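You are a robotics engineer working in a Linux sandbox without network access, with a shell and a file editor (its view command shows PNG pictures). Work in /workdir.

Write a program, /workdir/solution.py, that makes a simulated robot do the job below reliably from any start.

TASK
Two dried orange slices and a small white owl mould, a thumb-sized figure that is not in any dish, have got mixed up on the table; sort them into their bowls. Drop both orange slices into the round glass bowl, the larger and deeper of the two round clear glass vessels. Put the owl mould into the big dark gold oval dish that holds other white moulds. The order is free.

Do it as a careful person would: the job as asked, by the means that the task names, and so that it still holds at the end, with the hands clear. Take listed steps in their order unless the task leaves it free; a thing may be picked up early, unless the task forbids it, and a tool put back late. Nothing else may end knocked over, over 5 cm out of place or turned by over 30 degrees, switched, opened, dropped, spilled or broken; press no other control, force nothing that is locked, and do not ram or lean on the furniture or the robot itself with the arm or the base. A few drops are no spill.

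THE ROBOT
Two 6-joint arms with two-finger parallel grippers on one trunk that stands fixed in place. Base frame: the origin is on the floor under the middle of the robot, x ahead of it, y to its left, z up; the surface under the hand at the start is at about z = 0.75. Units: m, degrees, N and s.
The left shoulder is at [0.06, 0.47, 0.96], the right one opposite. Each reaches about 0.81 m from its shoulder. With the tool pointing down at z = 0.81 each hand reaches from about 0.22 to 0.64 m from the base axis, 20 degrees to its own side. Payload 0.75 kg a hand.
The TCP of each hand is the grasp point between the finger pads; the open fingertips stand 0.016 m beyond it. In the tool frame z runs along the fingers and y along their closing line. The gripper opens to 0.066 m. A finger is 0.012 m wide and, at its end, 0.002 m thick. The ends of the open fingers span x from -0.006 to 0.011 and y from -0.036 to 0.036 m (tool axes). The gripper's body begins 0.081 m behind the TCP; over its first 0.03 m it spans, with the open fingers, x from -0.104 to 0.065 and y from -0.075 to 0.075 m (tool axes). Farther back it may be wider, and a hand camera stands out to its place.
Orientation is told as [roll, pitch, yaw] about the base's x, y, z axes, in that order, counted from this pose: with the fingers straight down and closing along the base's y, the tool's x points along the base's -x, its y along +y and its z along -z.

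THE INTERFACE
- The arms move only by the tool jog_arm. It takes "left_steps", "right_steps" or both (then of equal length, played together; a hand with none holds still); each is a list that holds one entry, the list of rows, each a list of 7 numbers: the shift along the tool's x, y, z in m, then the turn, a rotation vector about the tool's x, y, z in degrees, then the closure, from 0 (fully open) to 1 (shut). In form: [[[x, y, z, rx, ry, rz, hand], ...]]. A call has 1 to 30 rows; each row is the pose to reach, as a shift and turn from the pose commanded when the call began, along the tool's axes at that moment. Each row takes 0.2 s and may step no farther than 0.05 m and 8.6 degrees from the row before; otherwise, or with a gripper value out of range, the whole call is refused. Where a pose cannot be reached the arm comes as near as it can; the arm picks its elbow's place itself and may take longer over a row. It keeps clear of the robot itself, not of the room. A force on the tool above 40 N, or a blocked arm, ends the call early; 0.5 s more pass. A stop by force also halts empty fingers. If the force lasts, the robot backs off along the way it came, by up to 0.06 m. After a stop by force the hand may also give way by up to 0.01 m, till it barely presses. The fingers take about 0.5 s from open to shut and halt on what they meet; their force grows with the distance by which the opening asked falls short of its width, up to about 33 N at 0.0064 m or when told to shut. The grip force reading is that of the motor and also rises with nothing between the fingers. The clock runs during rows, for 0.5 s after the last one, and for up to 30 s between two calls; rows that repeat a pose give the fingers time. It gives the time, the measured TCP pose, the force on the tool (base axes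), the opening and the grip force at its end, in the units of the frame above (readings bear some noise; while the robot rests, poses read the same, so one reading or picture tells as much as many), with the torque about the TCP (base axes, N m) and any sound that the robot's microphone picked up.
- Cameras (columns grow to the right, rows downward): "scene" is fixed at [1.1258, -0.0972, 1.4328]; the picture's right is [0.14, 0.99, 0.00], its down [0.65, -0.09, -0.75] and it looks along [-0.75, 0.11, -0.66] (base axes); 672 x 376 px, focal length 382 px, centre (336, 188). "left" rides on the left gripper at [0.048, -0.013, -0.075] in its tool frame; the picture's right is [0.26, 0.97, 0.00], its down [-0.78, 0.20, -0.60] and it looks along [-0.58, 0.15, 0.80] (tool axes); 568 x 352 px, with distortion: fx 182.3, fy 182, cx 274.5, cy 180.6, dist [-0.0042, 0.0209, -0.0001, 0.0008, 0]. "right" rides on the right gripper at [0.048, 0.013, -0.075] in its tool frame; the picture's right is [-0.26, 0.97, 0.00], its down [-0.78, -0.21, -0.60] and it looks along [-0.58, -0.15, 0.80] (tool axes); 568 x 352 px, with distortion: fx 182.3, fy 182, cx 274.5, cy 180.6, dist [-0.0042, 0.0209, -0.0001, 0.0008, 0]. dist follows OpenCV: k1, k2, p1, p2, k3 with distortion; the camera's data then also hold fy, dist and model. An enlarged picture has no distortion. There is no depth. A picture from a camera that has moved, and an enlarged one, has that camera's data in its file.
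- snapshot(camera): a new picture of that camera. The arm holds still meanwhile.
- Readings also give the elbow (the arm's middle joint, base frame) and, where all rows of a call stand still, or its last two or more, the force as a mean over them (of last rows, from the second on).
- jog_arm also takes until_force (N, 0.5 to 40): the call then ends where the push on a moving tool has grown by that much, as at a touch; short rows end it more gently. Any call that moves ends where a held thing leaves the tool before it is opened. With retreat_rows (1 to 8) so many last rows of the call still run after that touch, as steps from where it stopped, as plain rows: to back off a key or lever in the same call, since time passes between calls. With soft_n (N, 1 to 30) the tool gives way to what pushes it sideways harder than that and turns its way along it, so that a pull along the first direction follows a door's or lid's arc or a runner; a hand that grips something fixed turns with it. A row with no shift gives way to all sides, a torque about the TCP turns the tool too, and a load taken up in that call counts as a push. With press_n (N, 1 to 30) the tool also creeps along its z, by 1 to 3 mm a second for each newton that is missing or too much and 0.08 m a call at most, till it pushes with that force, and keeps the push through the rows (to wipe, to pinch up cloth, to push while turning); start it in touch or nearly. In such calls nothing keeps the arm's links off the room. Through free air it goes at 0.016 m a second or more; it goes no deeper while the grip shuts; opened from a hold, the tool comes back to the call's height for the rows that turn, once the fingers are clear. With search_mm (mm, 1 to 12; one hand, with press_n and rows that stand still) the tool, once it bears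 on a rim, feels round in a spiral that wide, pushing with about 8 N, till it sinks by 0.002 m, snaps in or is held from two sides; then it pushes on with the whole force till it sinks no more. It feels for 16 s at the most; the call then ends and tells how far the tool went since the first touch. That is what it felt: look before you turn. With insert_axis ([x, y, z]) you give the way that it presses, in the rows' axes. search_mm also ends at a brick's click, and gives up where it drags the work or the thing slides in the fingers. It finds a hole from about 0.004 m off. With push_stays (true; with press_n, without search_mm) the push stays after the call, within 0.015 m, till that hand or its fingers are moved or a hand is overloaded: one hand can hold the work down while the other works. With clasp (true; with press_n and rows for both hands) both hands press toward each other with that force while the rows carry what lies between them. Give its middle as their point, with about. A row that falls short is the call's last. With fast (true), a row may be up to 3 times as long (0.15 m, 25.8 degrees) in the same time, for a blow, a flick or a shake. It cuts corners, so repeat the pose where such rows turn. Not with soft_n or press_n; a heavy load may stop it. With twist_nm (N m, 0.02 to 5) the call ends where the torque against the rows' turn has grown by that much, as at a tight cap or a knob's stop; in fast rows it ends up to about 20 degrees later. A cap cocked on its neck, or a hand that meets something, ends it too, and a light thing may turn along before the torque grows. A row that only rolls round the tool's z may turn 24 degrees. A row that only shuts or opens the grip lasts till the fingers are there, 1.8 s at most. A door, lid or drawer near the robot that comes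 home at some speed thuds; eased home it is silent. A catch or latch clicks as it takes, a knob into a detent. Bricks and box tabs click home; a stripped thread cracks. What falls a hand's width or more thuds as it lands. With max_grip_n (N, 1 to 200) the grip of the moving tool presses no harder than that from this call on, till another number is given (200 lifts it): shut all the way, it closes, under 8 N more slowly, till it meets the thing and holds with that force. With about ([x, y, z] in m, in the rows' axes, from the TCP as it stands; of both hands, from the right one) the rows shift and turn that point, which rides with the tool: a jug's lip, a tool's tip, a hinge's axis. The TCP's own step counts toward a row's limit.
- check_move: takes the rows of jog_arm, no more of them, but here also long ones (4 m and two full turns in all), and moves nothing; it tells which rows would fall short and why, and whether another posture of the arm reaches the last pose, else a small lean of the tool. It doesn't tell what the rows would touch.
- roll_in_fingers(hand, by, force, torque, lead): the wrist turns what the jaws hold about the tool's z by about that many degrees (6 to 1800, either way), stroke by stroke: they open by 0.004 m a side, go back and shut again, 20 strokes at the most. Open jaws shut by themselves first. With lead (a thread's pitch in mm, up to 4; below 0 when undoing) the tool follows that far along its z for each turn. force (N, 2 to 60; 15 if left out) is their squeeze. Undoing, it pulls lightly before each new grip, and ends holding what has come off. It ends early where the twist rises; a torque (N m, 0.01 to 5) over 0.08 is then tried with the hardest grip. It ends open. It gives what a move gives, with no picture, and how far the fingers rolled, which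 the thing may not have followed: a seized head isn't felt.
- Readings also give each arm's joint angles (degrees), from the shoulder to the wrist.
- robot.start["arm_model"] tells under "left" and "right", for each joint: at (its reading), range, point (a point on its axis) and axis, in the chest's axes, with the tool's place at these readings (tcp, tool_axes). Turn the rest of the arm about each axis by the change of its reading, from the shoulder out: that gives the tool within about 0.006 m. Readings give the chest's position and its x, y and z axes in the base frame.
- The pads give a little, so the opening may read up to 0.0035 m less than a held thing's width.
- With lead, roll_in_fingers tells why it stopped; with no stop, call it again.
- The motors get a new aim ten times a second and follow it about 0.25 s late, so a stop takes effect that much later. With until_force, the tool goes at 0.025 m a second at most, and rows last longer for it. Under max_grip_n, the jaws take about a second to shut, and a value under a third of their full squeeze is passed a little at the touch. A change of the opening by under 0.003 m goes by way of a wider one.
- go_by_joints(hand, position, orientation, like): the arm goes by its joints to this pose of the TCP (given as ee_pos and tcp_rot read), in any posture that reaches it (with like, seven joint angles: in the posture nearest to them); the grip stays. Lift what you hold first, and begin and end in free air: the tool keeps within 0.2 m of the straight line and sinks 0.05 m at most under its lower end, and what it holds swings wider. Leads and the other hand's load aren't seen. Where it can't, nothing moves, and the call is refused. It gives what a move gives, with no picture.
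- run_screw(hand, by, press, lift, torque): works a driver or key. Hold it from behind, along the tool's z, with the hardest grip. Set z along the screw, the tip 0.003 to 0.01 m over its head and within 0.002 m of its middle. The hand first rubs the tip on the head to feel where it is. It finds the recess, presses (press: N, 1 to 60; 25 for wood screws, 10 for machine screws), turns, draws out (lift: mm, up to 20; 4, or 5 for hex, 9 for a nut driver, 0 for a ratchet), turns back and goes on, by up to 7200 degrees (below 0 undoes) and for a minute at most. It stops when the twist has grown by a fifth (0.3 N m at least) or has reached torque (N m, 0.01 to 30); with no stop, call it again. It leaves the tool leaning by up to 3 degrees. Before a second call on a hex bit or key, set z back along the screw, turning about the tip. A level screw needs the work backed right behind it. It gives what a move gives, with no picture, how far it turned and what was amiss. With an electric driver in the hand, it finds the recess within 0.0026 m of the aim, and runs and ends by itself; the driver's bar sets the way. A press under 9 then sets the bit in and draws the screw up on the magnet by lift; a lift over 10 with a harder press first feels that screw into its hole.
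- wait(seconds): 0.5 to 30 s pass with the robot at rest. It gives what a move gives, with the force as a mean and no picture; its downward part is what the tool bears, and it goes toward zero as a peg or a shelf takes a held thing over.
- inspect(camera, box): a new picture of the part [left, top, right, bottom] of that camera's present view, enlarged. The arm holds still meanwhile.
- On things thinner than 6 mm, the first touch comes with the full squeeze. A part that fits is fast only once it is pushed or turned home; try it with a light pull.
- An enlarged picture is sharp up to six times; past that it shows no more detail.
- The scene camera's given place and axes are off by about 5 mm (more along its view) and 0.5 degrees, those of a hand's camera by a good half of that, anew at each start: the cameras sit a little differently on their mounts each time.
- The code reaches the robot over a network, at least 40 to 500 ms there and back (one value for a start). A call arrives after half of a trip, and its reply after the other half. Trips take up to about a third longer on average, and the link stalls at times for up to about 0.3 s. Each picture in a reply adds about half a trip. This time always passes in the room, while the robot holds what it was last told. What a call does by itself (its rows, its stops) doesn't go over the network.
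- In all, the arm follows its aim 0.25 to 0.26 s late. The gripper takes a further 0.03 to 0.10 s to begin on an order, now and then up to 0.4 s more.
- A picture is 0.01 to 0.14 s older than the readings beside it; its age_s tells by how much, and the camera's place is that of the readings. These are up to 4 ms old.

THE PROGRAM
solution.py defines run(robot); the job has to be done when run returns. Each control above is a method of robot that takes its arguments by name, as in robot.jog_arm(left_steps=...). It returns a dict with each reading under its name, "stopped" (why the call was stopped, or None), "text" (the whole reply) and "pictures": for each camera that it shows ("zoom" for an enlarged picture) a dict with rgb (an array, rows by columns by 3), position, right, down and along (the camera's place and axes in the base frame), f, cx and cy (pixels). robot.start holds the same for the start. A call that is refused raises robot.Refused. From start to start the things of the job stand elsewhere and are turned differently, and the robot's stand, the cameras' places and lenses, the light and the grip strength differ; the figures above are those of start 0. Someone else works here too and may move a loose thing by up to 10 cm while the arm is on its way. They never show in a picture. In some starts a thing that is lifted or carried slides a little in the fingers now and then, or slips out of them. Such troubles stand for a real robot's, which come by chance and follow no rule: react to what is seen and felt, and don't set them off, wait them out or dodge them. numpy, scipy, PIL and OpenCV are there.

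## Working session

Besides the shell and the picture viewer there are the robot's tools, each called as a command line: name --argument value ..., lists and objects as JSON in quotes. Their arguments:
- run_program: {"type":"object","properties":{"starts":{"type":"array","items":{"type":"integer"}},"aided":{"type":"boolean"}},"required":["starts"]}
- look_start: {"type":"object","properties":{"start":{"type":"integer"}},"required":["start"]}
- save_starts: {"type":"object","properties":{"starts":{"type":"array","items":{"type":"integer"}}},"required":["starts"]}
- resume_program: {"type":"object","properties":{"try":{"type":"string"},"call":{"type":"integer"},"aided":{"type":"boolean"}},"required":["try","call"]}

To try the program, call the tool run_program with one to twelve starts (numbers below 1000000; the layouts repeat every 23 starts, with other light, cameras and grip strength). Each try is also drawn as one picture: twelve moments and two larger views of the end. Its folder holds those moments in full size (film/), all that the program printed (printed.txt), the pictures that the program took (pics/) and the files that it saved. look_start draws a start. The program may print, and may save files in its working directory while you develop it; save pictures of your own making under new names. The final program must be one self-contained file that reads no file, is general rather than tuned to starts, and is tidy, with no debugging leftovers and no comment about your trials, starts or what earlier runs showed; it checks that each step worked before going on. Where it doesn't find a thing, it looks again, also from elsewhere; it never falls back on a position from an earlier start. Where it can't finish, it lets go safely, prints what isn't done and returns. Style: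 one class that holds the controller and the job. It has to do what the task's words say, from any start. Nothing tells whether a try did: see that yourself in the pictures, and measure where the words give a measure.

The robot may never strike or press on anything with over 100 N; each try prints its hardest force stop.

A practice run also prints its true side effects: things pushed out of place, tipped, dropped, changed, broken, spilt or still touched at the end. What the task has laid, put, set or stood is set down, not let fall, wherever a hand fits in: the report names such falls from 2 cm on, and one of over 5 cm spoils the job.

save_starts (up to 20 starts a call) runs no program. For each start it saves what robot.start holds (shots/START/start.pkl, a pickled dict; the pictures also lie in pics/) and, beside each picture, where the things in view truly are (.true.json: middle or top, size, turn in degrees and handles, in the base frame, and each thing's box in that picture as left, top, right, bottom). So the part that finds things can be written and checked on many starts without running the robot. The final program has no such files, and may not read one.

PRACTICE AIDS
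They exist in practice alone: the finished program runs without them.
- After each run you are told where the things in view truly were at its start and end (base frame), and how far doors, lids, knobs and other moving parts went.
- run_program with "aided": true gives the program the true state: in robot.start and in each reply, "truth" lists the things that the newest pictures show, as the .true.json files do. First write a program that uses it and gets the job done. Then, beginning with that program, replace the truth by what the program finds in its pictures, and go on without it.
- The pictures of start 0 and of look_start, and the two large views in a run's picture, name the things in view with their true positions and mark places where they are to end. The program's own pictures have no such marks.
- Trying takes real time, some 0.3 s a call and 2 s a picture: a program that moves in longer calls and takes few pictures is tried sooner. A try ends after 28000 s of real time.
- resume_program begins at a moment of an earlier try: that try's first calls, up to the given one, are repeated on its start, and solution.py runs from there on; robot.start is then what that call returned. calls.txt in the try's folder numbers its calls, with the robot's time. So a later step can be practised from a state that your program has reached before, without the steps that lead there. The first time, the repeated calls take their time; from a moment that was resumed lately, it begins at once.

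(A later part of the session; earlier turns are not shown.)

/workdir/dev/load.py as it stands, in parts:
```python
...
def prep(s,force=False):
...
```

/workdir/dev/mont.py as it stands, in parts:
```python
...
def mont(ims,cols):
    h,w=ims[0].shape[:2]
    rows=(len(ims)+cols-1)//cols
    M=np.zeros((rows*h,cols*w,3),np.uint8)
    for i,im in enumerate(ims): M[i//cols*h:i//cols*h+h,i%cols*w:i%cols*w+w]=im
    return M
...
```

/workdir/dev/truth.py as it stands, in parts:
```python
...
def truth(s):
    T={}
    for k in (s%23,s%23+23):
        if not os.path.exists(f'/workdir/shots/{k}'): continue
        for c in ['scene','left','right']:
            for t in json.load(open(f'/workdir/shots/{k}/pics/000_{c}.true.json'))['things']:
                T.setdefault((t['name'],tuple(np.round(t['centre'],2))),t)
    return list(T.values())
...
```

```bash
cd /workdir && cat solution.py && for f in dev/load.py dev/truth.py dev/mont.py dev/lib0.py dev/kin.py dev/ctl.py; do echo "#### $f"; cat $f; done
```

```text
import numpy as np, pickle, time, cv2
from scipy.spatial.transform import Rotation as Rot
R0=np.diag([-1.,1,-1])
def rpy2R(r): return Rot.from_euler('xyz',r,degrees=True).as_matrix()@R0
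def R2rpy(R): return Rot.from_matrix(R@R0).as_euler('xyz',degrees=True)
def toolR(az,tilt,spin=0):
    # lean outward along azimuth az by tilt; spin about tool z
    return Rot.from_euler('z',az,degrees=True).as_matrix()@Rot.from_euler('y',-tilt,degrees=True).as_matrix()@Rot.from_euler('z',spin,degrees=True).as_matrix()@R0
class B:
    def __init__(s,robot):
        s.r=robot; s.last=robot.start; s.grip={'left':0,'right':0}; s.log=[]
    def pose(s,h): return np.array(s.last[h+'_ee_pos']),rpy2R(s.last[h+'_tcp_rot'])
    def rel(s,h,dp,dR,R,grip=None,hold=0,step=0.03,**kw):
        rv=Rot.from_matrix(dR).as_rotvec(degrees=True)
        d=R.T@dp; rv=R.T@rv
        n=int(max(1,np.ceil(np.linalg.norm(d)/step),np.ceil(np.linalg.norm(rv)/7)))
        if grip is not None: s.grip[h]=grip
        rows=[[*(d*k/n),*(rv*k/n),s.grip[h]] for k in range(1,n+1)]
        rows+= [rows[-1]]*hold
        s.last=s.r.jog_arm(**{h+'_steps':[[list(map(float,r)) for r in rows]]},**kw)
        return s.last
    def go(s,h,p,R,**kw):
        p0,Rm=s.pose(h)
        return s.rel(h,np.array(p)-p0,R@Rm.T,Rm,**kw)
    def rec(s,tag,pic=None,**kw):
        s.log.append(dict(tag=tag,state={k:v for k,v in s.last.items() if k not in('pictures','text')},pic=pic,**kw))
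    def snap(s,cam,tag,**kw):
        r=s.r.snapshot(camera=cam); s.rec(tag,r['pictures'][cam],truth=r.get('truth'),cam=cam,**kw)
    def zoom(s,cam,box,tag,**kw):
        r=s.r.inspect(camera=cam,box=[int(b) for b in box]); s.rec(tag,r['pictures']['zoom'],truth=r.get('truth'),cam=cam,**kw)
    def tiles(s,z=3,tag='tile'):
        c=s.r.start['pictures']['scene']
        g=np.array([[x,y,0.75] for x in np.arange(0.18,0.81,0.03) for y in np.arange(-0.42,0.43,0.03)])-c['position']
        uv=np.stack([g@c['right'],g@c['down']],1)/(g@c['along'])[:,None]*c['f']+[c['cx'],c['cy']]
        H,W=c['rgb'].shape[:2]
        uv=np.clip(uv,0,[W,H]); lo,hi=uv.min(0),uv.max(0)
        w,h=W/z,H/z
        nx,ny=int(np.ceil((hi[0]-lo[0])/w)),int(np.ceil((hi[1]-lo[1])/h))
        for x in np.linspace(lo[0],hi[0]-w,nx):
            for y in np.linspace(lo[1],hi[1]-h,ny):
                s.zoom('scene',[x,y,x+w,y+h],tag)
    def save(s): pickle.dump(s.log,open('log.pkl','wb'))
class Kin:
    J=[0,1,3,4,5,6]
    def __init__(s,m,chest):
        s.at=np.radians(np.array(m['at'])[s.J]); s.range=np.radians(np.array(m['range'])[s.J])
        s.point=np.array(m['point'])[s.J]+chest; a=np.array(m['axis'])[s.J]; s.axis=a/np.linalg.norm(a,axis=1)[:,None]
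        s.tcp=np.array(m['tcp'])+chest; s.axes=Rot.from_matrix(np.array(m['tool_axes']).T).as_matrix()
    def fk(s,q,jac=False):
        R=np.eye(3);t=np.zeros(3);A=[];P=[]
        for a,p,d in zip(s.axis,s.point,q-s.at):
            A.append(R@a);P.append(R@p+t)
            r=cv2.Rodrigues(a*d)[0]; t=R@(p-r@p)+t; R=R@r
        p=R@s.tcp+t
        if not jac: return p,R@s.axes
        A=np.array(A)
        return p,R@s.axes,np.r_[np.cross(A,p-np.array(P)).T,A.T]
    def ik(s,p,R,q):
        q=q.copy()
        for _ in range(60):
            pp,RR,J=s.fk(q,True)
            e=np.r_[p-pp,cv2.Rodrigues(R@RR.T)[0].ravel()]
            if np.abs(e).max()<1e-6: break
            dq=np.linalg.solve(J.T@J+1e-6*np.eye(6),J.T@e)
            q+=dq*min(1,0.3/np.abs(dq).max())
        return q
HI=np.radians([0.22,-0.1,0.1,0.15,0.35,0.25]); LO=np.radians([-0.15,-2.2,-1.0,-0.15,-0.3,-0.15])
class C(B):
    def __init__(s,robot):
        B.__init__(s,robot)
        s.k={h:Kin(robot.start['arm_model'][h],np.array(robot.start['chest position'])) for h in('left','right')}
        s.qc={};s.hi={h:HI.copy() for h in s.k};s.lo={h:LO.copy() for h in s.k}; s.fr=[]
    def q(s,h): return np.radians(np.array(s.last[h+'_joint angles'])[Kin.J])
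    def sync(s,h,p,R):
        s.last=s.r.go_by_joints(hand=h,position=list(p),orientation=list(R2rpy(R)))
        s.qc[h]=s.k[h].ik(np.array(p),R,s.q(h))
    def move(s,h,p,R,step=0.03,tag=''):
        k=s.k[h]; p=np.array(p); q=s.q(h); p0,Ra=k.fk(q); q0=q.copy()
        rv=Rot.from_matrix(R@Ra.T).as_rotvec()
        n=int(max(1,np.ceil(np.linalg.norm(p-p0)/step),np.ceil(np.degrees(np.linalg.norm(rv))/5)))
        pc,Rc=k.fk(s.qc[h]); rows=[]; qc=s.qc[h].copy(); qp=q.copy(); 
        for i in range(1,n+1):
            q=k.ik(p0+(p-p0)*i/n,Rot.from_rotvec(rv*i/n).as_matrix()@Ra,q)
            d=q-qp; up=d>0.001; dn=d<-0.001
            qc=np.where(up,q+s.hi[h],np.where(dn,q+s.lo[h],qc)); qp=np.where(up|dn,q,qp)
            a,A=k.fk(qc)
            rows.append([*(Rc.T@(a-pc)),*Rot.from_matrix(Rc.T@A).as_rotvec(degrees=True),s.grip[h]])
        full=[];prev=np.array([0]*6+[s.grip[h]],float)
        for r in rows:
            r=np.array(r); m=int(max(1,np.ceil(np.linalg.norm((r-prev)[:3])/0.048),np.ceil(np.linalg.norm((r-prev)[3:6])/8.3)))
            full+=[list(map(float,prev+(r-prev)*j/m)) for j in range(1,m+1)]; prev=r
        s.last=s.r.jog_arm(**{h+'_steps':[full]}); s.qc[h]=qc
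        qm=s.q(h); pm,Rm=s.pose(h)
        s.fr.append((h,q0,q,qc,qm,up,dn))
        print(h,tag,s.last['time_s'],s.last['stopped'],'err',np.round((pm-p)*1000,1),np.round(np.degrees(qm-q),2),'off',np.round(np.degrees(qc-qm),2),(up*1-dn*1))
def run(robot):
    import builtins
    b=C(robot)
    global print
    print=lambda *a:None
    SG={'left':1,'right':-1}
    T=robot.start['truth']; T=T['things'] if isinstance(T,dict) else T
    cx=np.mean([t['centre'][0] for t in T if t['name'] in('owl mould','dried orange slice')])
    tuck={h:([0.14,0.25*g,1.06],toolR(-60*g,0)) for h,g in SG.items()}
    for h in SG: b.sync(h,*tuck[h])
    b.tiles()
    for h,g in SG.items():
        k=b.k[h]
        for dx,y,az in((0.0,0.17,-15),(0.18,0.16,-25),(0.03,-0.04,-35)):
            aim=np.array([cx+dx,y*g,0.75])
            for tilt in range(0,45,5):
                R=toolR(az*g,tilt); d=R@[-0.19,0,0.98]; o=R@[0.048,-0.013*g,-0.075]
                p=aim-d*((1.05+o[2]-0.75)/-d[2])-o
                if np.linalg.norm(p-0.2*R[:,2]-[0.06,0.47*g,0.96])<0.565 and tilt>=5: break
            b.move(h,p,R)
            b.last=robot.wait(seconds=0.5)
            b.zoom(h,[132,0,416,176],'view',tilt=tilt)
        b.move(h,*tuck[h])
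    b.rec('fr',fr=b.fr)
    b.save()
#### dev/load.py
import sys,pickle,time,os,glob; sys.path.insert(0,'/workdir/dev')
for f in sorted(glob.glob('/workdir/src/[a-d]_*.py')): exec(compile(open(f).read(),f,'exec'))
from truth import *
from mont import mont
np.set_printoptions(precision=3,suppress=True,linewidth=200)
def prep(s,force=False):
    fn=f'/workdir/dev/cache_{s}.pkl'
    if os.path.exists(fn) and not force: return pickle.load(open(fn,'rb'))
    L=pickle.load(open(f'/workdir/runs/007_start{s}/log.pkl','rb'))
    scene=join_tiles([make_view(e['pic']) for e in L if e['tag']=='tile'])
    chart=make_chart(scene); S=[]
    for e in L:
        if e['tag']!='view': continue
        h=e['cam'];st=e['state']; v=make_view(e['pic'])
        p=np.array(st[h+'_ee_pos']);R=Rotation.from_euler('xyz',st[h+'_tcp_rot'],degrees=True).as_matrix()@DOWN
        for f in finger_corners(0.066): hide(v,p+f@R.T,0.04)
        r=register(v,p,chart,True)
        if r is None: print(s,'fail'); continue
        S.append((h,v,p,r))
    sc2=adjust_scene(scene,S); chart=make_chart(sc2)
    V=[]
    for h,v,p,r in S:
        r2=register(v,p,chart,True); V.append(r2)
        print(s,h,len(r.rays),len(r2.rays),(r.change[:3]*1000).round(1),np.degrees(r.change[3:]).round(1),'->',(r2.change[:3]*1000).round(1),np.degrees(r2.change[3:]).round(1))
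    print(s,'scene',(sc2.pos-scene.pos)*1000,np.degrees(turn_vector(sc2.rot@scene.rot.T)))
    pickle.dump([sc2]+V,open(fn,'wb'))
    return [sc2]+V
#### dev/truth.py
import json,numpy as np,os
def truth(s):
    T={}
    for k in (s%23,s%23+23):
        if not os.path.exists(f'/workdir/shots/{k}'): continue
        for c in ['scene','left','right']:
            for t in json.load(open(f'/workdir/shots/{k}/pics/000_{c}.true.json'))['things']:
                T.setdefault((t['name'],tuple(np.round(t['centre'],2))),t)
    return list(T.values())
def named(s,n): return [t for t in truth(s) if t['name']==n]
#### dev/mont.py
import sys,pickle,numpy as np,cv2
def mont(ims,cols):
    h,w=ims[0].shape[:2]
    rows=(len(ims)+cols-1)//cols
    M=np.zeros((rows*h,cols*w,3),np.uint8)
    for i,im in enumerate(ims): M[i//cols*h:i//cols*h+h,i%cols*w:i%cols*w+w]=im
    return M
if __name__=='__main__':
    cam=sys.argv[1]; ss=list(map(int,sys.argv[3:]))
    ims=[]
    for s in ss:
        im=pickle.load(open(f'shots/{s}/start.pkl','rb'))['pictures'][cam]['rgb'][:,:,::-1].copy()
        cv2.putText(im,str(s),(5,20),0,0.7,(0,255,0),2); ims.append(im)
    cv2.imwrite(sys.argv[2],mont(ims,3))
#### dev/lib0.py
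import numpy as np, pickle, time, cv2
from scipy.spatial.transform import Rotation as Rot
R0=np.diag([-1.,1,-1])
def rpy2R(r): return Rot.from_euler('xyz',r,degrees=True).as_matrix()@R0
def R2rpy(R): return Rot.from_matrix(R@R0).as_euler('xyz',degrees=True)
def toolR(az,tilt,spin=0):
    # lean outward along azimuth az by tilt; spin about tool z
    return Rot.from_euler('z',az,degrees=True).as_matrix()@Rot.from_euler('y',-tilt,degrees=True).as_matrix()@Rot.from_euler('z',spin,degrees=True).as_matrix()@R0
class B:
    def __init__(s,robot):
        s.r=robot; s.last=robot.start; s.grip={'left':0,'right':0}; s.log=[]
    def pose(s,h): return np.array(s.last[h+'_ee_pos']),rpy2R(s.last[h+'_tcp_rot'])
    def rel(s,h,dp,dR,R,grip=None,hold=0,step=0.03,**kw):
        rv=Rot.from_matrix(dR).as_rotvec(degrees=True)
        d=R.T@dp; rv=R.T@rv
        n=int(max(1,np.ceil(np.linalg.norm(d)/step),np.ceil(np.linalg.norm(rv)/7)))
        if grip is not None: s.grip[h]=grip
        rows=[[*(d*k/n),*(rv*k/n),s.grip[h]] for k in range(1,n+1)]
        rows+= [rows[-1]]*hold
        s.last=s.r.jog_arm(**{h+'_steps':[[list(map(float,r)) for r in rows]]},**kw)
        return s.last
    def go(s,h,p,R,**kw):
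        p0,Rm=s.pose(h)
        return s.rel(h,np.array(p)-p0,R@Rm.T,Rm,**kw)
    def rec(s,tag,pic=None,**kw):
        s.log.append(dict(tag=tag,state={k:v for k,v in s.last.items() if k not in('pictures','text')},pic=pic,**kw))
    def snap(s,cam,tag,**kw):
        r=s.r.snapshot(camera=cam); s.rec(tag,r['pictures'][cam],truth=r.get('truth'),cam=cam,**kw)
    def zoom(s,cam,box,tag,**kw):
        r=s.r.inspect(camera=cam,box=[int(b) for b in box]); s.rec(tag,r['pictures']['zoom'],truth=r.get('truth'),cam=cam,**kw)
    def tiles(s,z=3,tag='tile'):
        c=s.r.start['pictures']['scene']
        g=np.array([[x,y,0.75] for x in np.arange(0.18,0.81,0.03) for y in np.arange(-0.42,0.43,0.03)])-c['position']
        uv=np.stack([g@c['right'],g@c['down']],1)/(g@c['along'])[:,None]*c['f']+[c['cx'],c['cy']]
        H,W=c['rgb'].shape[:2]
        uv=np.clip(uv,0,[W,H]); lo,hi=uv.min(0),uv.max(0)
        w,h=W/z,H/z
        nx,ny=int(np.ceil((hi[0]-lo[0])/w)),int(np.ceil((hi[1]-lo[1])/h))
        for x in np.linspace(lo[0],hi[0]-w,nx):
            for y in np.linspace(lo[1],hi[1]-h,ny):
                s.zoom('scene',[x,y,x+w,y+h],tag)
    def save(s): pickle.dump(s.log,open('log.pkl','wb'))
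#### dev/kin.py
class Kin:
    J=[0,1,3,4,5,6]
    def __init__(s,m,chest):
        s.at=np.radians(np.array(m['at'])[s.J]); s.range=np.radians(np.array(m['range'])[s.J])
        s.point=np.array(m['point'])[s.J]+chest; a=np.array(m['axis'])[s.J]; s.axis=a/np.linalg.norm(a,axis=1)[:,None]
        s.tcp=np.array(m['tcp'])+chest; s.axes=Rot.from_matrix(np.array(m['tool_axes']).T).as_matrix()
    def fk(s,q,jac=False):
        R=np.eye(3);t=np.zeros(3);A=[];P=[]
        for a,p,d in zip(s.axis,s.point,q-s.at):
            A.append(R@a);P.append(R@p+t)
            r=cv2.Rodrigues(a*d)[0]; t=R@(p-r@p)+t; R=R@r
        p=R@s.tcp+t
        if not jac: return p,R@s.axes
        A=np.array(A)
        return p,R@s.axes,np.r_[np.cross(A,p-np.array(P)).T,A.T]
    def ik(s,p,R,q):
        q=q.copy()
        for _ in range(60):
            pp,RR,J=s.fk(q,True)
            e=np.r_[p-pp,cv2.Rodrigues(R@RR.T)[0].ravel()]
            if np.abs(e).max()<1e-6: break
            dq=np.linalg.solve(J.T@J+1e-6*np.eye(6),J.T@e)
            q+=dq*min(1,0.3/np.abs(dq).max())
        return q
#### dev/ctl.py
HI=np.radians([0.22,-0.1,0.1,0.15,0.35,0.25]); LO=np.radians([-0.15,-2.2,-1.0,-0.15,-0.3,-0.15])
class C(B):
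    def __init__(s,robot):
        B.__init__(s,robot)
        s.k={h:Kin(robot.start['arm_model'][h],np.array(robot.start['chest position'])) for h in('left','right')}
        s.qc={};s.hi={h:HI.copy() for h in s.k};s.lo={h:LO.copy() for h in s.k}; s.fr=[]
    def q(s,h): return np.radians(np.array(s.last[h+'_joint angles'])[Kin.J])
    def sync(s,h,p,R):
        s.last=s.r.go_by_joints(hand=h,position=list(p),orientation=list(R2rpy(R)))
        s.qc[h]=s.k[h].ik(np.array(p),R,s.q(h))
    def move(s,h,p,R,step=0.03,tag=''):
        k=s.k[h]; p=np.array(p); q=s.q(h); p0,Ra=k.fk(q); q0=q.copy()
        rv=Rot.from_matrix(R@Ra.T).as_rotvec()
        n=int(max(1,np.ceil(np.linalg.norm(p-p0)/step),np.ceil(np.degrees(np.linalg.norm(rv))/5)))
        pc,Rc=k.fk(s.qc[h]); rows=[]; qc=s.qc[h].copy(); qp=q.copy(); 
        for i in range(1,n+1):
            q=k.ik(p0+(p-p0)*i/n,Rot.from_rotvec(rv*i/n).as_matrix()@Ra,q)
            d=q-qp; up=d>0.001; dn=d<-0.001
            qc=np.where(up,q+s.hi[h],np.where(dn,q+s.lo[h],qc)); qp=np.where(up|dn,q,qp)
            a,A=k.fk(qc)
            rows.append([*(Rc.T@(a-pc)),*Rot.from_matrix(Rc.T@A).as_rotvec(degrees=True),s.grip[h]])
        full=[];prev=np.array([0]*6+[s.grip[h]],float)
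        for r in rows:
            r=np.array(r); m=int(max(1,np.ceil(np.linalg.norm((r-prev)[:3])/0.048),np.ceil(np.linalg.norm((r-prev)[3:6])/8.3)))
            full+=[list(map(float,prev+(r-prev)*j/m)) for j in range(1,m+1)]; prev=r
        s.last=s.r.jog_arm(**{h+'_steps':[full]}); s.qc[h]=qc
        qm=s.q(h); pm,Rm=s.pose(h)
        s.fr.append((h,q0,q,qc,qm,up,dn))
        print(h,tag,s.last['time_s'],s.last['stopped'],'err',np.round((pm-p)*1000,1),np.round(np.degrees(qm-q),2),'off',np.round(np.degrees(qc-qm),2),(up*1-dn*1))
```

```bash
cd /workdir && cat > dev/t2.py <<'E'
exec(open('/workdir/dev/load.py').read())
for s in map(int,sys.argv[1:]): prep(s)
E
(python3 dev/t2.py 1 2 3 4 5 > /tmp/p1.txt 2>&1 &) ; python3 dev/t2.py 6 7 10 11 > /tmp/p2.txt 2>&1; sleep 12; cat /tmp/p1.txt /tmp/p2.txt; python3 - <<'E'
import sys; sys.path.insert(0,'dev')
from truth import *
for t in truth(0): print({k:v for k,v in t.items() if k!='box'})
E
```

```text
1 fail
1 left 91 95 [-9.4 -9.4  2.1] [-1.1 -0.3  0.5] -> [-2.5 -1.1  3. ] [-1.2 -0.2  0.2]
1 left 40 33 [-9.9 -5.9  2.9] [-1.4 -0.7  0.5] -> [-5.7  0.5  6.2] [-1.1 -1.   0.3]
1 left 67 64 [-10.3  -6.    1.3] [-1.4 -0.1  0.4] -> [-3.6  3.8  1.7] [-1.8  0.1 -0. ]
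1 right 83 94 [-7.8 -6.1 -1.8] [0.3 3.3 1.1] -> [-2.9  0.6 -0.5] [0.2 3.4 0.9]
1 right 100 104 [ -3.1 -12.   -3.6] [-1.3  3.7  0.8] -> [ 1.8 -4.9 -2.6] [-1.2  3.7  0.5]
1 scene [6.089 2.951 1.647] [-0.018  0.023 -0.283]
2 left 163 165 [-7.  14.4 10.8] [ 3.  -1.  -4.6] -> [6.  2.9 7.9] [ 3.3 -0.6 -4.4]
2 left 117 127 [-8.9 11.   9.2] [ 3.3  0.1 -4.7] -> [-1.2  2.   6.5] [ 3.3 -0.1 -4.5]
2 left 106 114 [-7.6  9.3  8. ] [ 3.7 -1.6 -4.2] -> [3.5 0.3 5.9] [ 3.7 -1.5 -4.1]
2 right 154 163 [-10.3   9.9  -0. ] [ 1.1 -0.2 -1.3] -> [ 1.5  3.5 -2.3] [ 1.  -0.  -1.3]
2 right 92 86 [-10.3   8.5  -0.1] [ 1.1 -1.1 -1.3] -> [ 0.6  3.6 -2.1] [ 0.8 -0.7 -1.4]
2 right 103 105 [-12.9  10.7   0.3] [ 1.6 -0.3 -1.5] -> [-0.4  2.4 -1.7] [ 1.6  0.  -1.4]
2 scene [-4.55  -5.587 -2.15 ] [-0.06  -0.408  0.089]
3 left 135 126 [  1.1 -11.2  -0.8] [-1.5  3.1  1.7] -> [-4.9 -2.4  0.2] [-1.4  2.9  1.4]
3 left 76 75 [ 0.2 -8.7  0.7] [-2.3  2.2  1. ] -> [ 1.6 -1.2  2.1] [-2.2  3.1  0.7]
3 left 92 82 [ 5.5 -7.2 -1.2] [-0.6  3.5  1.2] -> [-1.5  1.5 -0.7] [-0.6  3.2  0.9]
3 right 152 143 [12.  -6.2 -2.5] [-1.7 -0.3  1.2] -> [ 3.9  1.  -2.5] [-1.5 -0.6  1. ]
3 right 176 184 [ 7.  -6.2 -1.9] [-1.4 -0.7  1.2] -> [ 0.6  0.  -2.2] [-1.2 -0.9  1. ]
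3 right 108 113 [ 5.8 -7.2 -5.2] [-1.4 -1.3  1. ] -> [ 0.2  1.1 -4. ] [-1.4 -1.3  0.8]
3 scene [ 1.863  0.544 -1.53 ] [ 0.204  0.329 -0.43 ]
4 left 117 104 [12.4 12.1 -4.5] [ 1.8 -1.3  0.8] -> [ 8.   0.5 -7. ] [ 1.6 -1.4  0.9]
4 left 53 53 [10.7  7.7 -6.9] [ 2.4 -0.3  0.8] -> [ -0.3  -5.4 -17.7] [ 3.1 -1.8  1. ]
4 left 71 67 [ 8.6 12.4 -5.8] [ 1.1 -1.7  1. ] -> [ 5.  -0.2 -6.9] [ 1.2 -1.6  1.3]
4 right 121 112 [ 7.1 14.   0.6] [-0.8 -2.6 -0.6] -> [ 3.1  3.2 -0.4] [-0.8 -2.6 -0.4]
4 right 143 144 [ 7.5 14.   2.5] [-2.1 -2.  -0.8] -> [1.5 3.1 1. ] [-1.9 -2.3 -0.5]
4 right 90 89 [ 2.1 15.8 -0.6] [-0.2 -3.1 -1. ] -> [-2.6  4.3 -3.4] [-0.2 -3.3 -0.8]
4 scene [-6.311 -4.524  3.15 ] [-0.296 -0.234  0.255]
5 left 139 151 [-12.1   0.8   6.7] [ 1.4 -2.5  1.1] -> [-0.9 -4.1  1. ] [ 1.4 -2.6  1.1]
5 left 54 59 [-5.5 -1.4  4.7] [ 2.8 -0.5  1.4] -> [ 0.6 -8.3 -1.7] [ 3.3 -1.   1.5]
5 left 83 87 [-15.9  -2.    5.1] [ 1.  -3.   1.7] -> [-3.9 -3.4  0.2] [ 0.9 -2.8  1.7]
5 right 158 152 [-4.2 -0.8  5.2] [-2.6 -4.5 -0.9] -> [ 6.6 -0.3  1. ] [-2.6 -4.4 -0.9]
5 right 187 184 [-7.4 -2.3  4.9] [-3.8 -3.5 -1.5] -> [ 0.8 -0.7  0.4] [-3.9 -3.5 -1.5]
5 right 108 110 [-9.7  3.1  5.1] [-1.4 -4.9 -1.9] -> [ 0.7  1.8 -0.6] [-1.4 -5.  -1.9]
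5 scene [-0.981  4.903 -6.656] [-0.178 -0.234  0.06 ]
6 left 136 141 [ 6.1 -2.  -4.7] [-0.1 -1.   1. ] -> [ 1.3 -3.1 -6.6] [-0.2 -1.3  1.4]
6 left 44 48 [13.6 -9.  -5.7] [1.4 0.4 1.2] -> [ 11.8 -11.8  -9.2] [1.9 0.8 1.6]
6 left 97 99 [ 3.  -1.6 -3.3] [-0.8 -0.8  1. ] -> [ 0.  -3.3 -4.2] [-0.7 -0.9  1.5]
6 right 171 174 [-1.4 -0.5  2.3] [ 1.1  2.9 -1.1] -> [-2.7 -0.6  1. ] [ 1.1  2.8 -0.7]
6 right 162 157 [-2.  -2.3  3.3] [ 1.9  2.2 -0.8] -> [-3.5 -0.5  1.9] [ 1.8  2.1 -0.4]
6 right 114 111 [ 1.4 -3.1  0.9] [ 0.3  2.8 -1.1] -> [-0.6 -3.3 -0.6] [ 0.2  2.7 -0.6]
6 scene [-0.424  6.584 -3.196] [-0.076  0.101  0.468]
7 left 126 117 [-8.9  1.8  2.4] [-1.4  0.1  1.5] -> [ 1.8 -1.1  0.2] [-1.3  0.6  1.6]
7 left 61 73 [-4.3  0.8  3.4] [-1.1  0.3  1.1] -> [-3.   0.  -0.8] [-1.3 -0.7  1.4]
7 left 80 80 [-6.3  1.9  2.7] [-1.5  0.7  1.6] -> [ 1.9 -0.5  1. ] [-1.3  0.9  1.5]
7 right 99 97 [-7.1 -0.3 -0.4] [-0.6 -2.3  0.9] -> [ 1.7  0.8 -1.3] [-0.8 -2.   0.9]
7 right 130 133 [-8.8 -2.  -0.1] [-0.8 -2.5  0.7] -> [-2.1 -0.7 -1.5] [-1.  -2.3  0.6]
7 right 88 84 [-8.8  1.9  0.9] [-0.4 -2.3  0.4] -> [-0.5  1.6 -1.1] [-0.5 -2.   0.3]
7 scene [-1.215  0.073 -4.188] [-0.161 -0.122  0.152]
10 left 174 172 [-14.1  -3.9  -0.9] [-0.2 -1.4 -4.2] -> [-2.  -4.9 -1.8] [-0.1 -1.3 -3.6]
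10 left 93 91 [-13.7  -5.5   0.2] [ 0.2 -1.3 -4.1] -> [-3.1 -4.2 -0.8] [ 0.2 -1.5 -3.6]
10 left 135 127 [-15.8  -5.    0.8] [ 0.1 -1.1 -3.9] -> [-2.3 -4.8 -1.2] [-0.  -1.3 -3.3]
10 right 155 155 [-16.9   3.8  -2.5] [ 0.  -1.2 -4.9] -> [-1.3  4.6 -4.7] [ 0.  -1.4 -4.3]
10 right 129 112 [-22.    0.1  -4.3] [-0.3 -1.7 -5. ] -> [-6.4  2.6 -5.7] [-0.3 -1.7 -4.5]
10 right 130 132 [-17.6   2.5  -2.8] [ 0.7 -1.1 -5.2] -> [-3.4  2.7 -3.7] [ 0.7 -1.1 -4.6]
10 scene [6.938 1.731 0.542] [ 0.189 -0.136  0.54 ]
11 left 178 167 [-5.1 -7.5  7.1] [-0.6  1.5  0.3] -> [0.1 0.4 1.8] [-0.6  1.3  0. ]
11 left 66 79 [-5.1 -3.3  6.4] [-1.6  0.7 -0.1] -> [-1.1 -0.5  1.9] [-0.9  0.8 -0.3]
11 left 108 114 [ -1.1 -10.3  10.9] [-0.   2.   0.3] -> [ 2.9 -0.   4.3] [-0.   1.7 -0. ]
11 right 158 148 [ -3.2 -11.1   8.6] [ 1.1 -0.9  1. ] -> [0.9 2.8 1.5] [ 1.2 -1.1  0.8]
11 right 113 107 [ -2.2 -11.7   7.2] [ 0.8 -1.9  1.1] -> [-1.3  1.3  0.5] [ 0.8 -2.1  0.8]
11 right 118 112 [ -8.4 -10.    7.3] [ 1.9 -1.4  0.9] -> [-3.   1.6  2.4] [ 1.8 -1.4  0.6]
11 scene [-1.483 -3.699 -8.064] [ 0.353 -0.074 -0.466]
{'name': 'owl mould', 'centre': [0.305, 0.016, 0.779], 'size': [0.03, 0.03, 0.056], 'yaw': -7.0, 'tilt': 0, 'foot_top_z': [0.751, 0.807]}
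{'name': 'oval dish', 'centre': [0.667, 0.134, 0.77], 'size': [0.309, 0.213, 0.04], 'yaw': -100.0, 'tilt': 0, 'foot_top_z': [0.75, 0.79]}
{'name': 'dried orange slice', 'centre': [0.385, 0.033, 0.753], 'size': [0.041, 0.041, 0.004], 'yaw': -4.0, 'tilt': 0, 'foot_top_z': [0.751, 0.755]}
{'name': 'round glass bowl', 'centre': [0.523, -0.226, 0.787], 'size': [0.092, 0.092, 0.072], 'yaw': 76.0, 'tilt': 0, 'foot_top_z': [0.751, 0.823]}
{'name': 'dried orange slice', 'centre': [0.334, -0.043, 0.753], 'size': [0.038, 0.038, 0.004], 'yaw': 176.0, 'tilt': 0, 'foot_top_z': [0.751, 0.755]}
{'name': 'tealight glass', 'centre': [0.503, -0.34, 0.764], 'size': [0.061, 0.059, 0.028], 'yaw': -90.0, 'tilt': 0, 'foot_top_z': [0.75, 0.778]}
{'name': 'taper candle', 'centre': [0.663, -0.103, 0.962], 'size': [0.021, 0.021, 0.199], 'yaw': -90.0, 'tilt': 0, 'foot_top_z': [0.862, 1.061]}
{'name': 'pipette', 'centre': [0.444, -0.088, 0.758], 'size': [0.158, 0.012, 0.013], 'yaw': 33.0, 'tilt': 0, 'foot_top_z': [0.751, 0.765]}
{'name': 'paper cup', 'centre': [0.492, 0.089, 0.796], 'size': [0.067, 0.067, 0.089], 'yaw': 108.0, 'tilt': 180, 'foot_top_z': [0.751, 0.841]}
{'name': 'fragrance bottle cap', 'centre': [0.517, 0.154, 0.806], 'size': [0.021, 0.021, 0.018], 'yaw': -98.0, 'tilt': 0, 'foot_top_z': [0.798, 0.815]}
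{'name': 'wooden wick holder', 'centre': [0.448, -0.065, 0.752], 'size': [0.116, 0.01, 0.002], 'yaw': 38.0, 'tilt': 0, 'foot_top_z': [0.751, 0.753]}
{'name': 'place mat', 'centre': [0.427, -0.051, 0.751], 'size': [0.45, 0.3, 0.001], 'yaw': -90.0, 'tilt': 0, 'foot_top_z': [0.75, 0.751]}
{'name': 'square glass', 'centre': [0.46, 0.0, 0.78], 'size': [0.059, 0.059, 0.058], 'yaw': -93.0, 'tilt': 0, 'foot_top_z': [0.751, 0.809]}
{'name': 'fragrance bottle', 'centre': [0.517, 0.154, 0.78], 'size': [0.024, 0.024, 0.058], 'yaw': -98.0, 'tilt': 0, 'foot_top_z': [0.751, 0.809]}
{'name': 'candlestick', 'centre': [0.663, -0.103, 0.818], 'size': [0.093, 0.093, 0.137], 'yaw': -60.0, 'tilt': 0, 'foot_top_z': [0.75, 0.887]}
{'name': 'paper towel', 'centre': [0.371, 0.344, 0.751], 'corners': [[0.478, 0.231, 0.753], [0.48, 0.456, 0.757], [0.264, 0.458, 0.754], [0.262, 0.233, 0.754]], 'top_z': 0.757, 'own_corners': [[0.262, 0.233, 0.754], [0.478, 0.231, 0.753], [0.48, 0.456, 0.757], [0.264, 0.458, 0.754]], 'lies_open': 1.0}
{'name': 'paper towel', 'centre': [0.381, 0.355, 0.75], 'corners': [[0.527, 0.302, 0.75], [0.441, 0.499, 0.752], [0.235, 0.409, 0.748], [0.321, 0.212, 0.75]], 'top_z': 0.752, 'own_corners': [[0.321, 0.212, 0.75], [0.527, 0.302, 0.75], [0.441, 0.499, 0.752], [0.235, 0.409, 0.748]], 'lies_open': 1.0}
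{'name': 'long candle wick', 'centre': [0.532, -0.016, 0.757], 'size': [0.165, 0.012, 0.012], 'yaw': -85.0, 'tilt': 0, 'foot_top_z': [0.751, 0.763]}
```

View /workdir/start0/pics/000_scene.png

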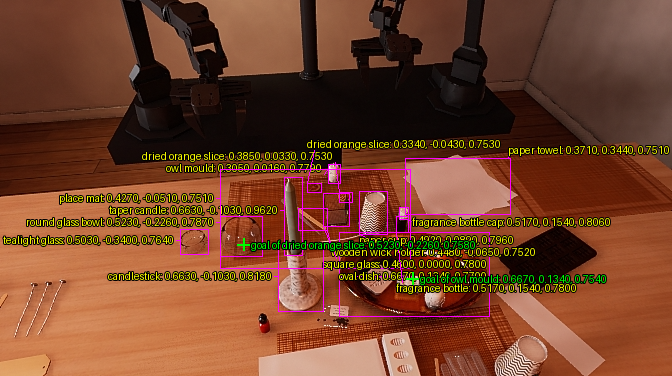

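```bash
cd /workdir && cat > dev/show.py <<'E'
exec(open('/workdir/dev/load.py').read())
s=int(sys.argv[1]); V=prep(s)
print(V[0].rgb.shape,V[0].lens)
cv2.imwrite('dev/a.png',V[0].rgb[:,:,::-1])
cv2.imwrite('dev/b.png',mont([v.rgb[:,:,::-1] for v in V[1:]],3))
E
python3 dev/show.py 2
```

```text
(665, 1107, 3) [[1467.8    0.   517.5]
 [   0.  1467.8  103.9]
 [   0.     0.     1. ]]
```

View /workdir/dev/a.png

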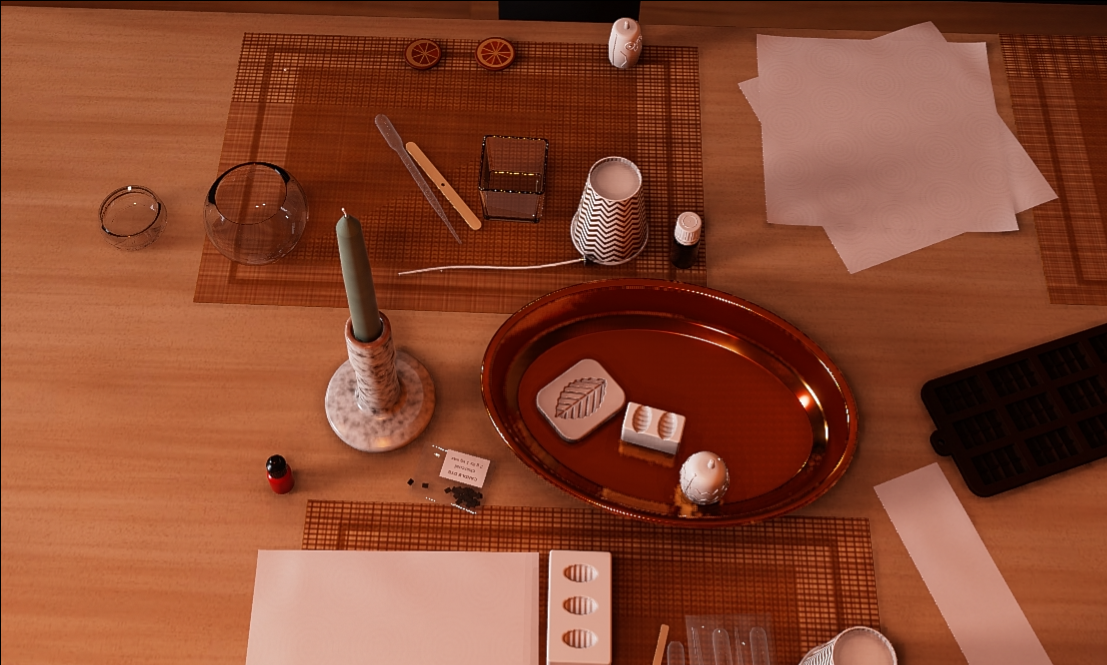

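View /workdir/dev/b.png

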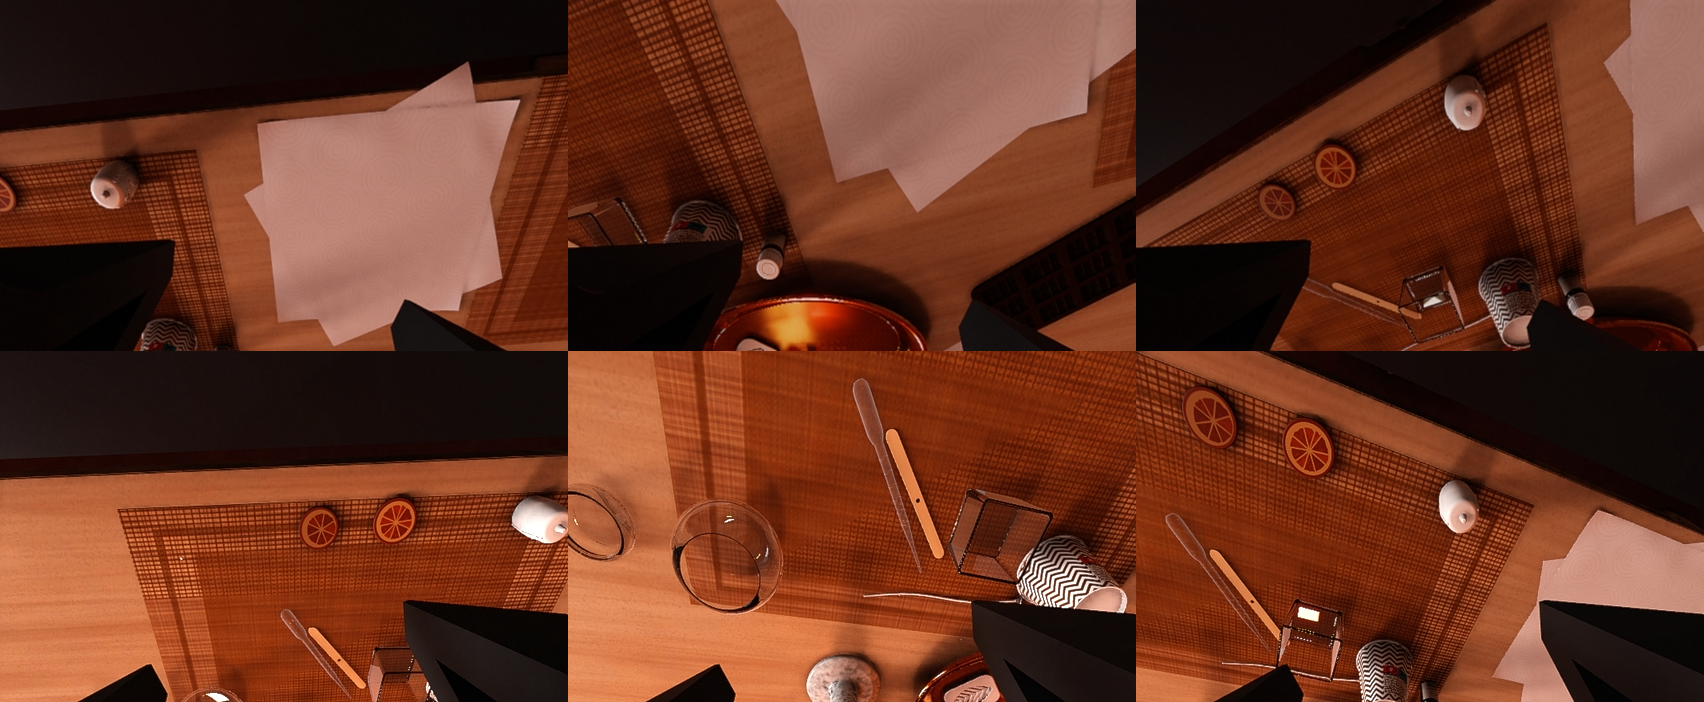

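```bash
cd /workdir && cat > dev/show2.py <<'E'
exec(open('/workdir/dev/load.py').read())
ims=[]
for s in map(int,sys.argv[1:]):
    v=prep(s)[0]; im=v.rgb[:,:,::-1]; k=min(1000/im.shape[1],620/im.shape[0]); im=cv2.resize(im,None,fx=k,fy=k,interpolation=cv2.INTER_AREA)
    c=np.zeros((620,1000,3),np.uint8); c[:im.shape[0],:im.shape[1]]=im[:620,:1000]; cv2.putText(c,f'{s} {v.pos.round(2)}',(5,20),0,0.7,(0,255,0),2); ims.append(c)
cv2.imwrite('dev/a.png',mont(ims[:6],2))
if len(ims)>6: cv2.imwrite('dev/b.png',mont(ims[6:],2))
E
python3 dev/show2.py 0 1 3 4 5 6 7 8 9 10 11
```

```text
(no output)
```

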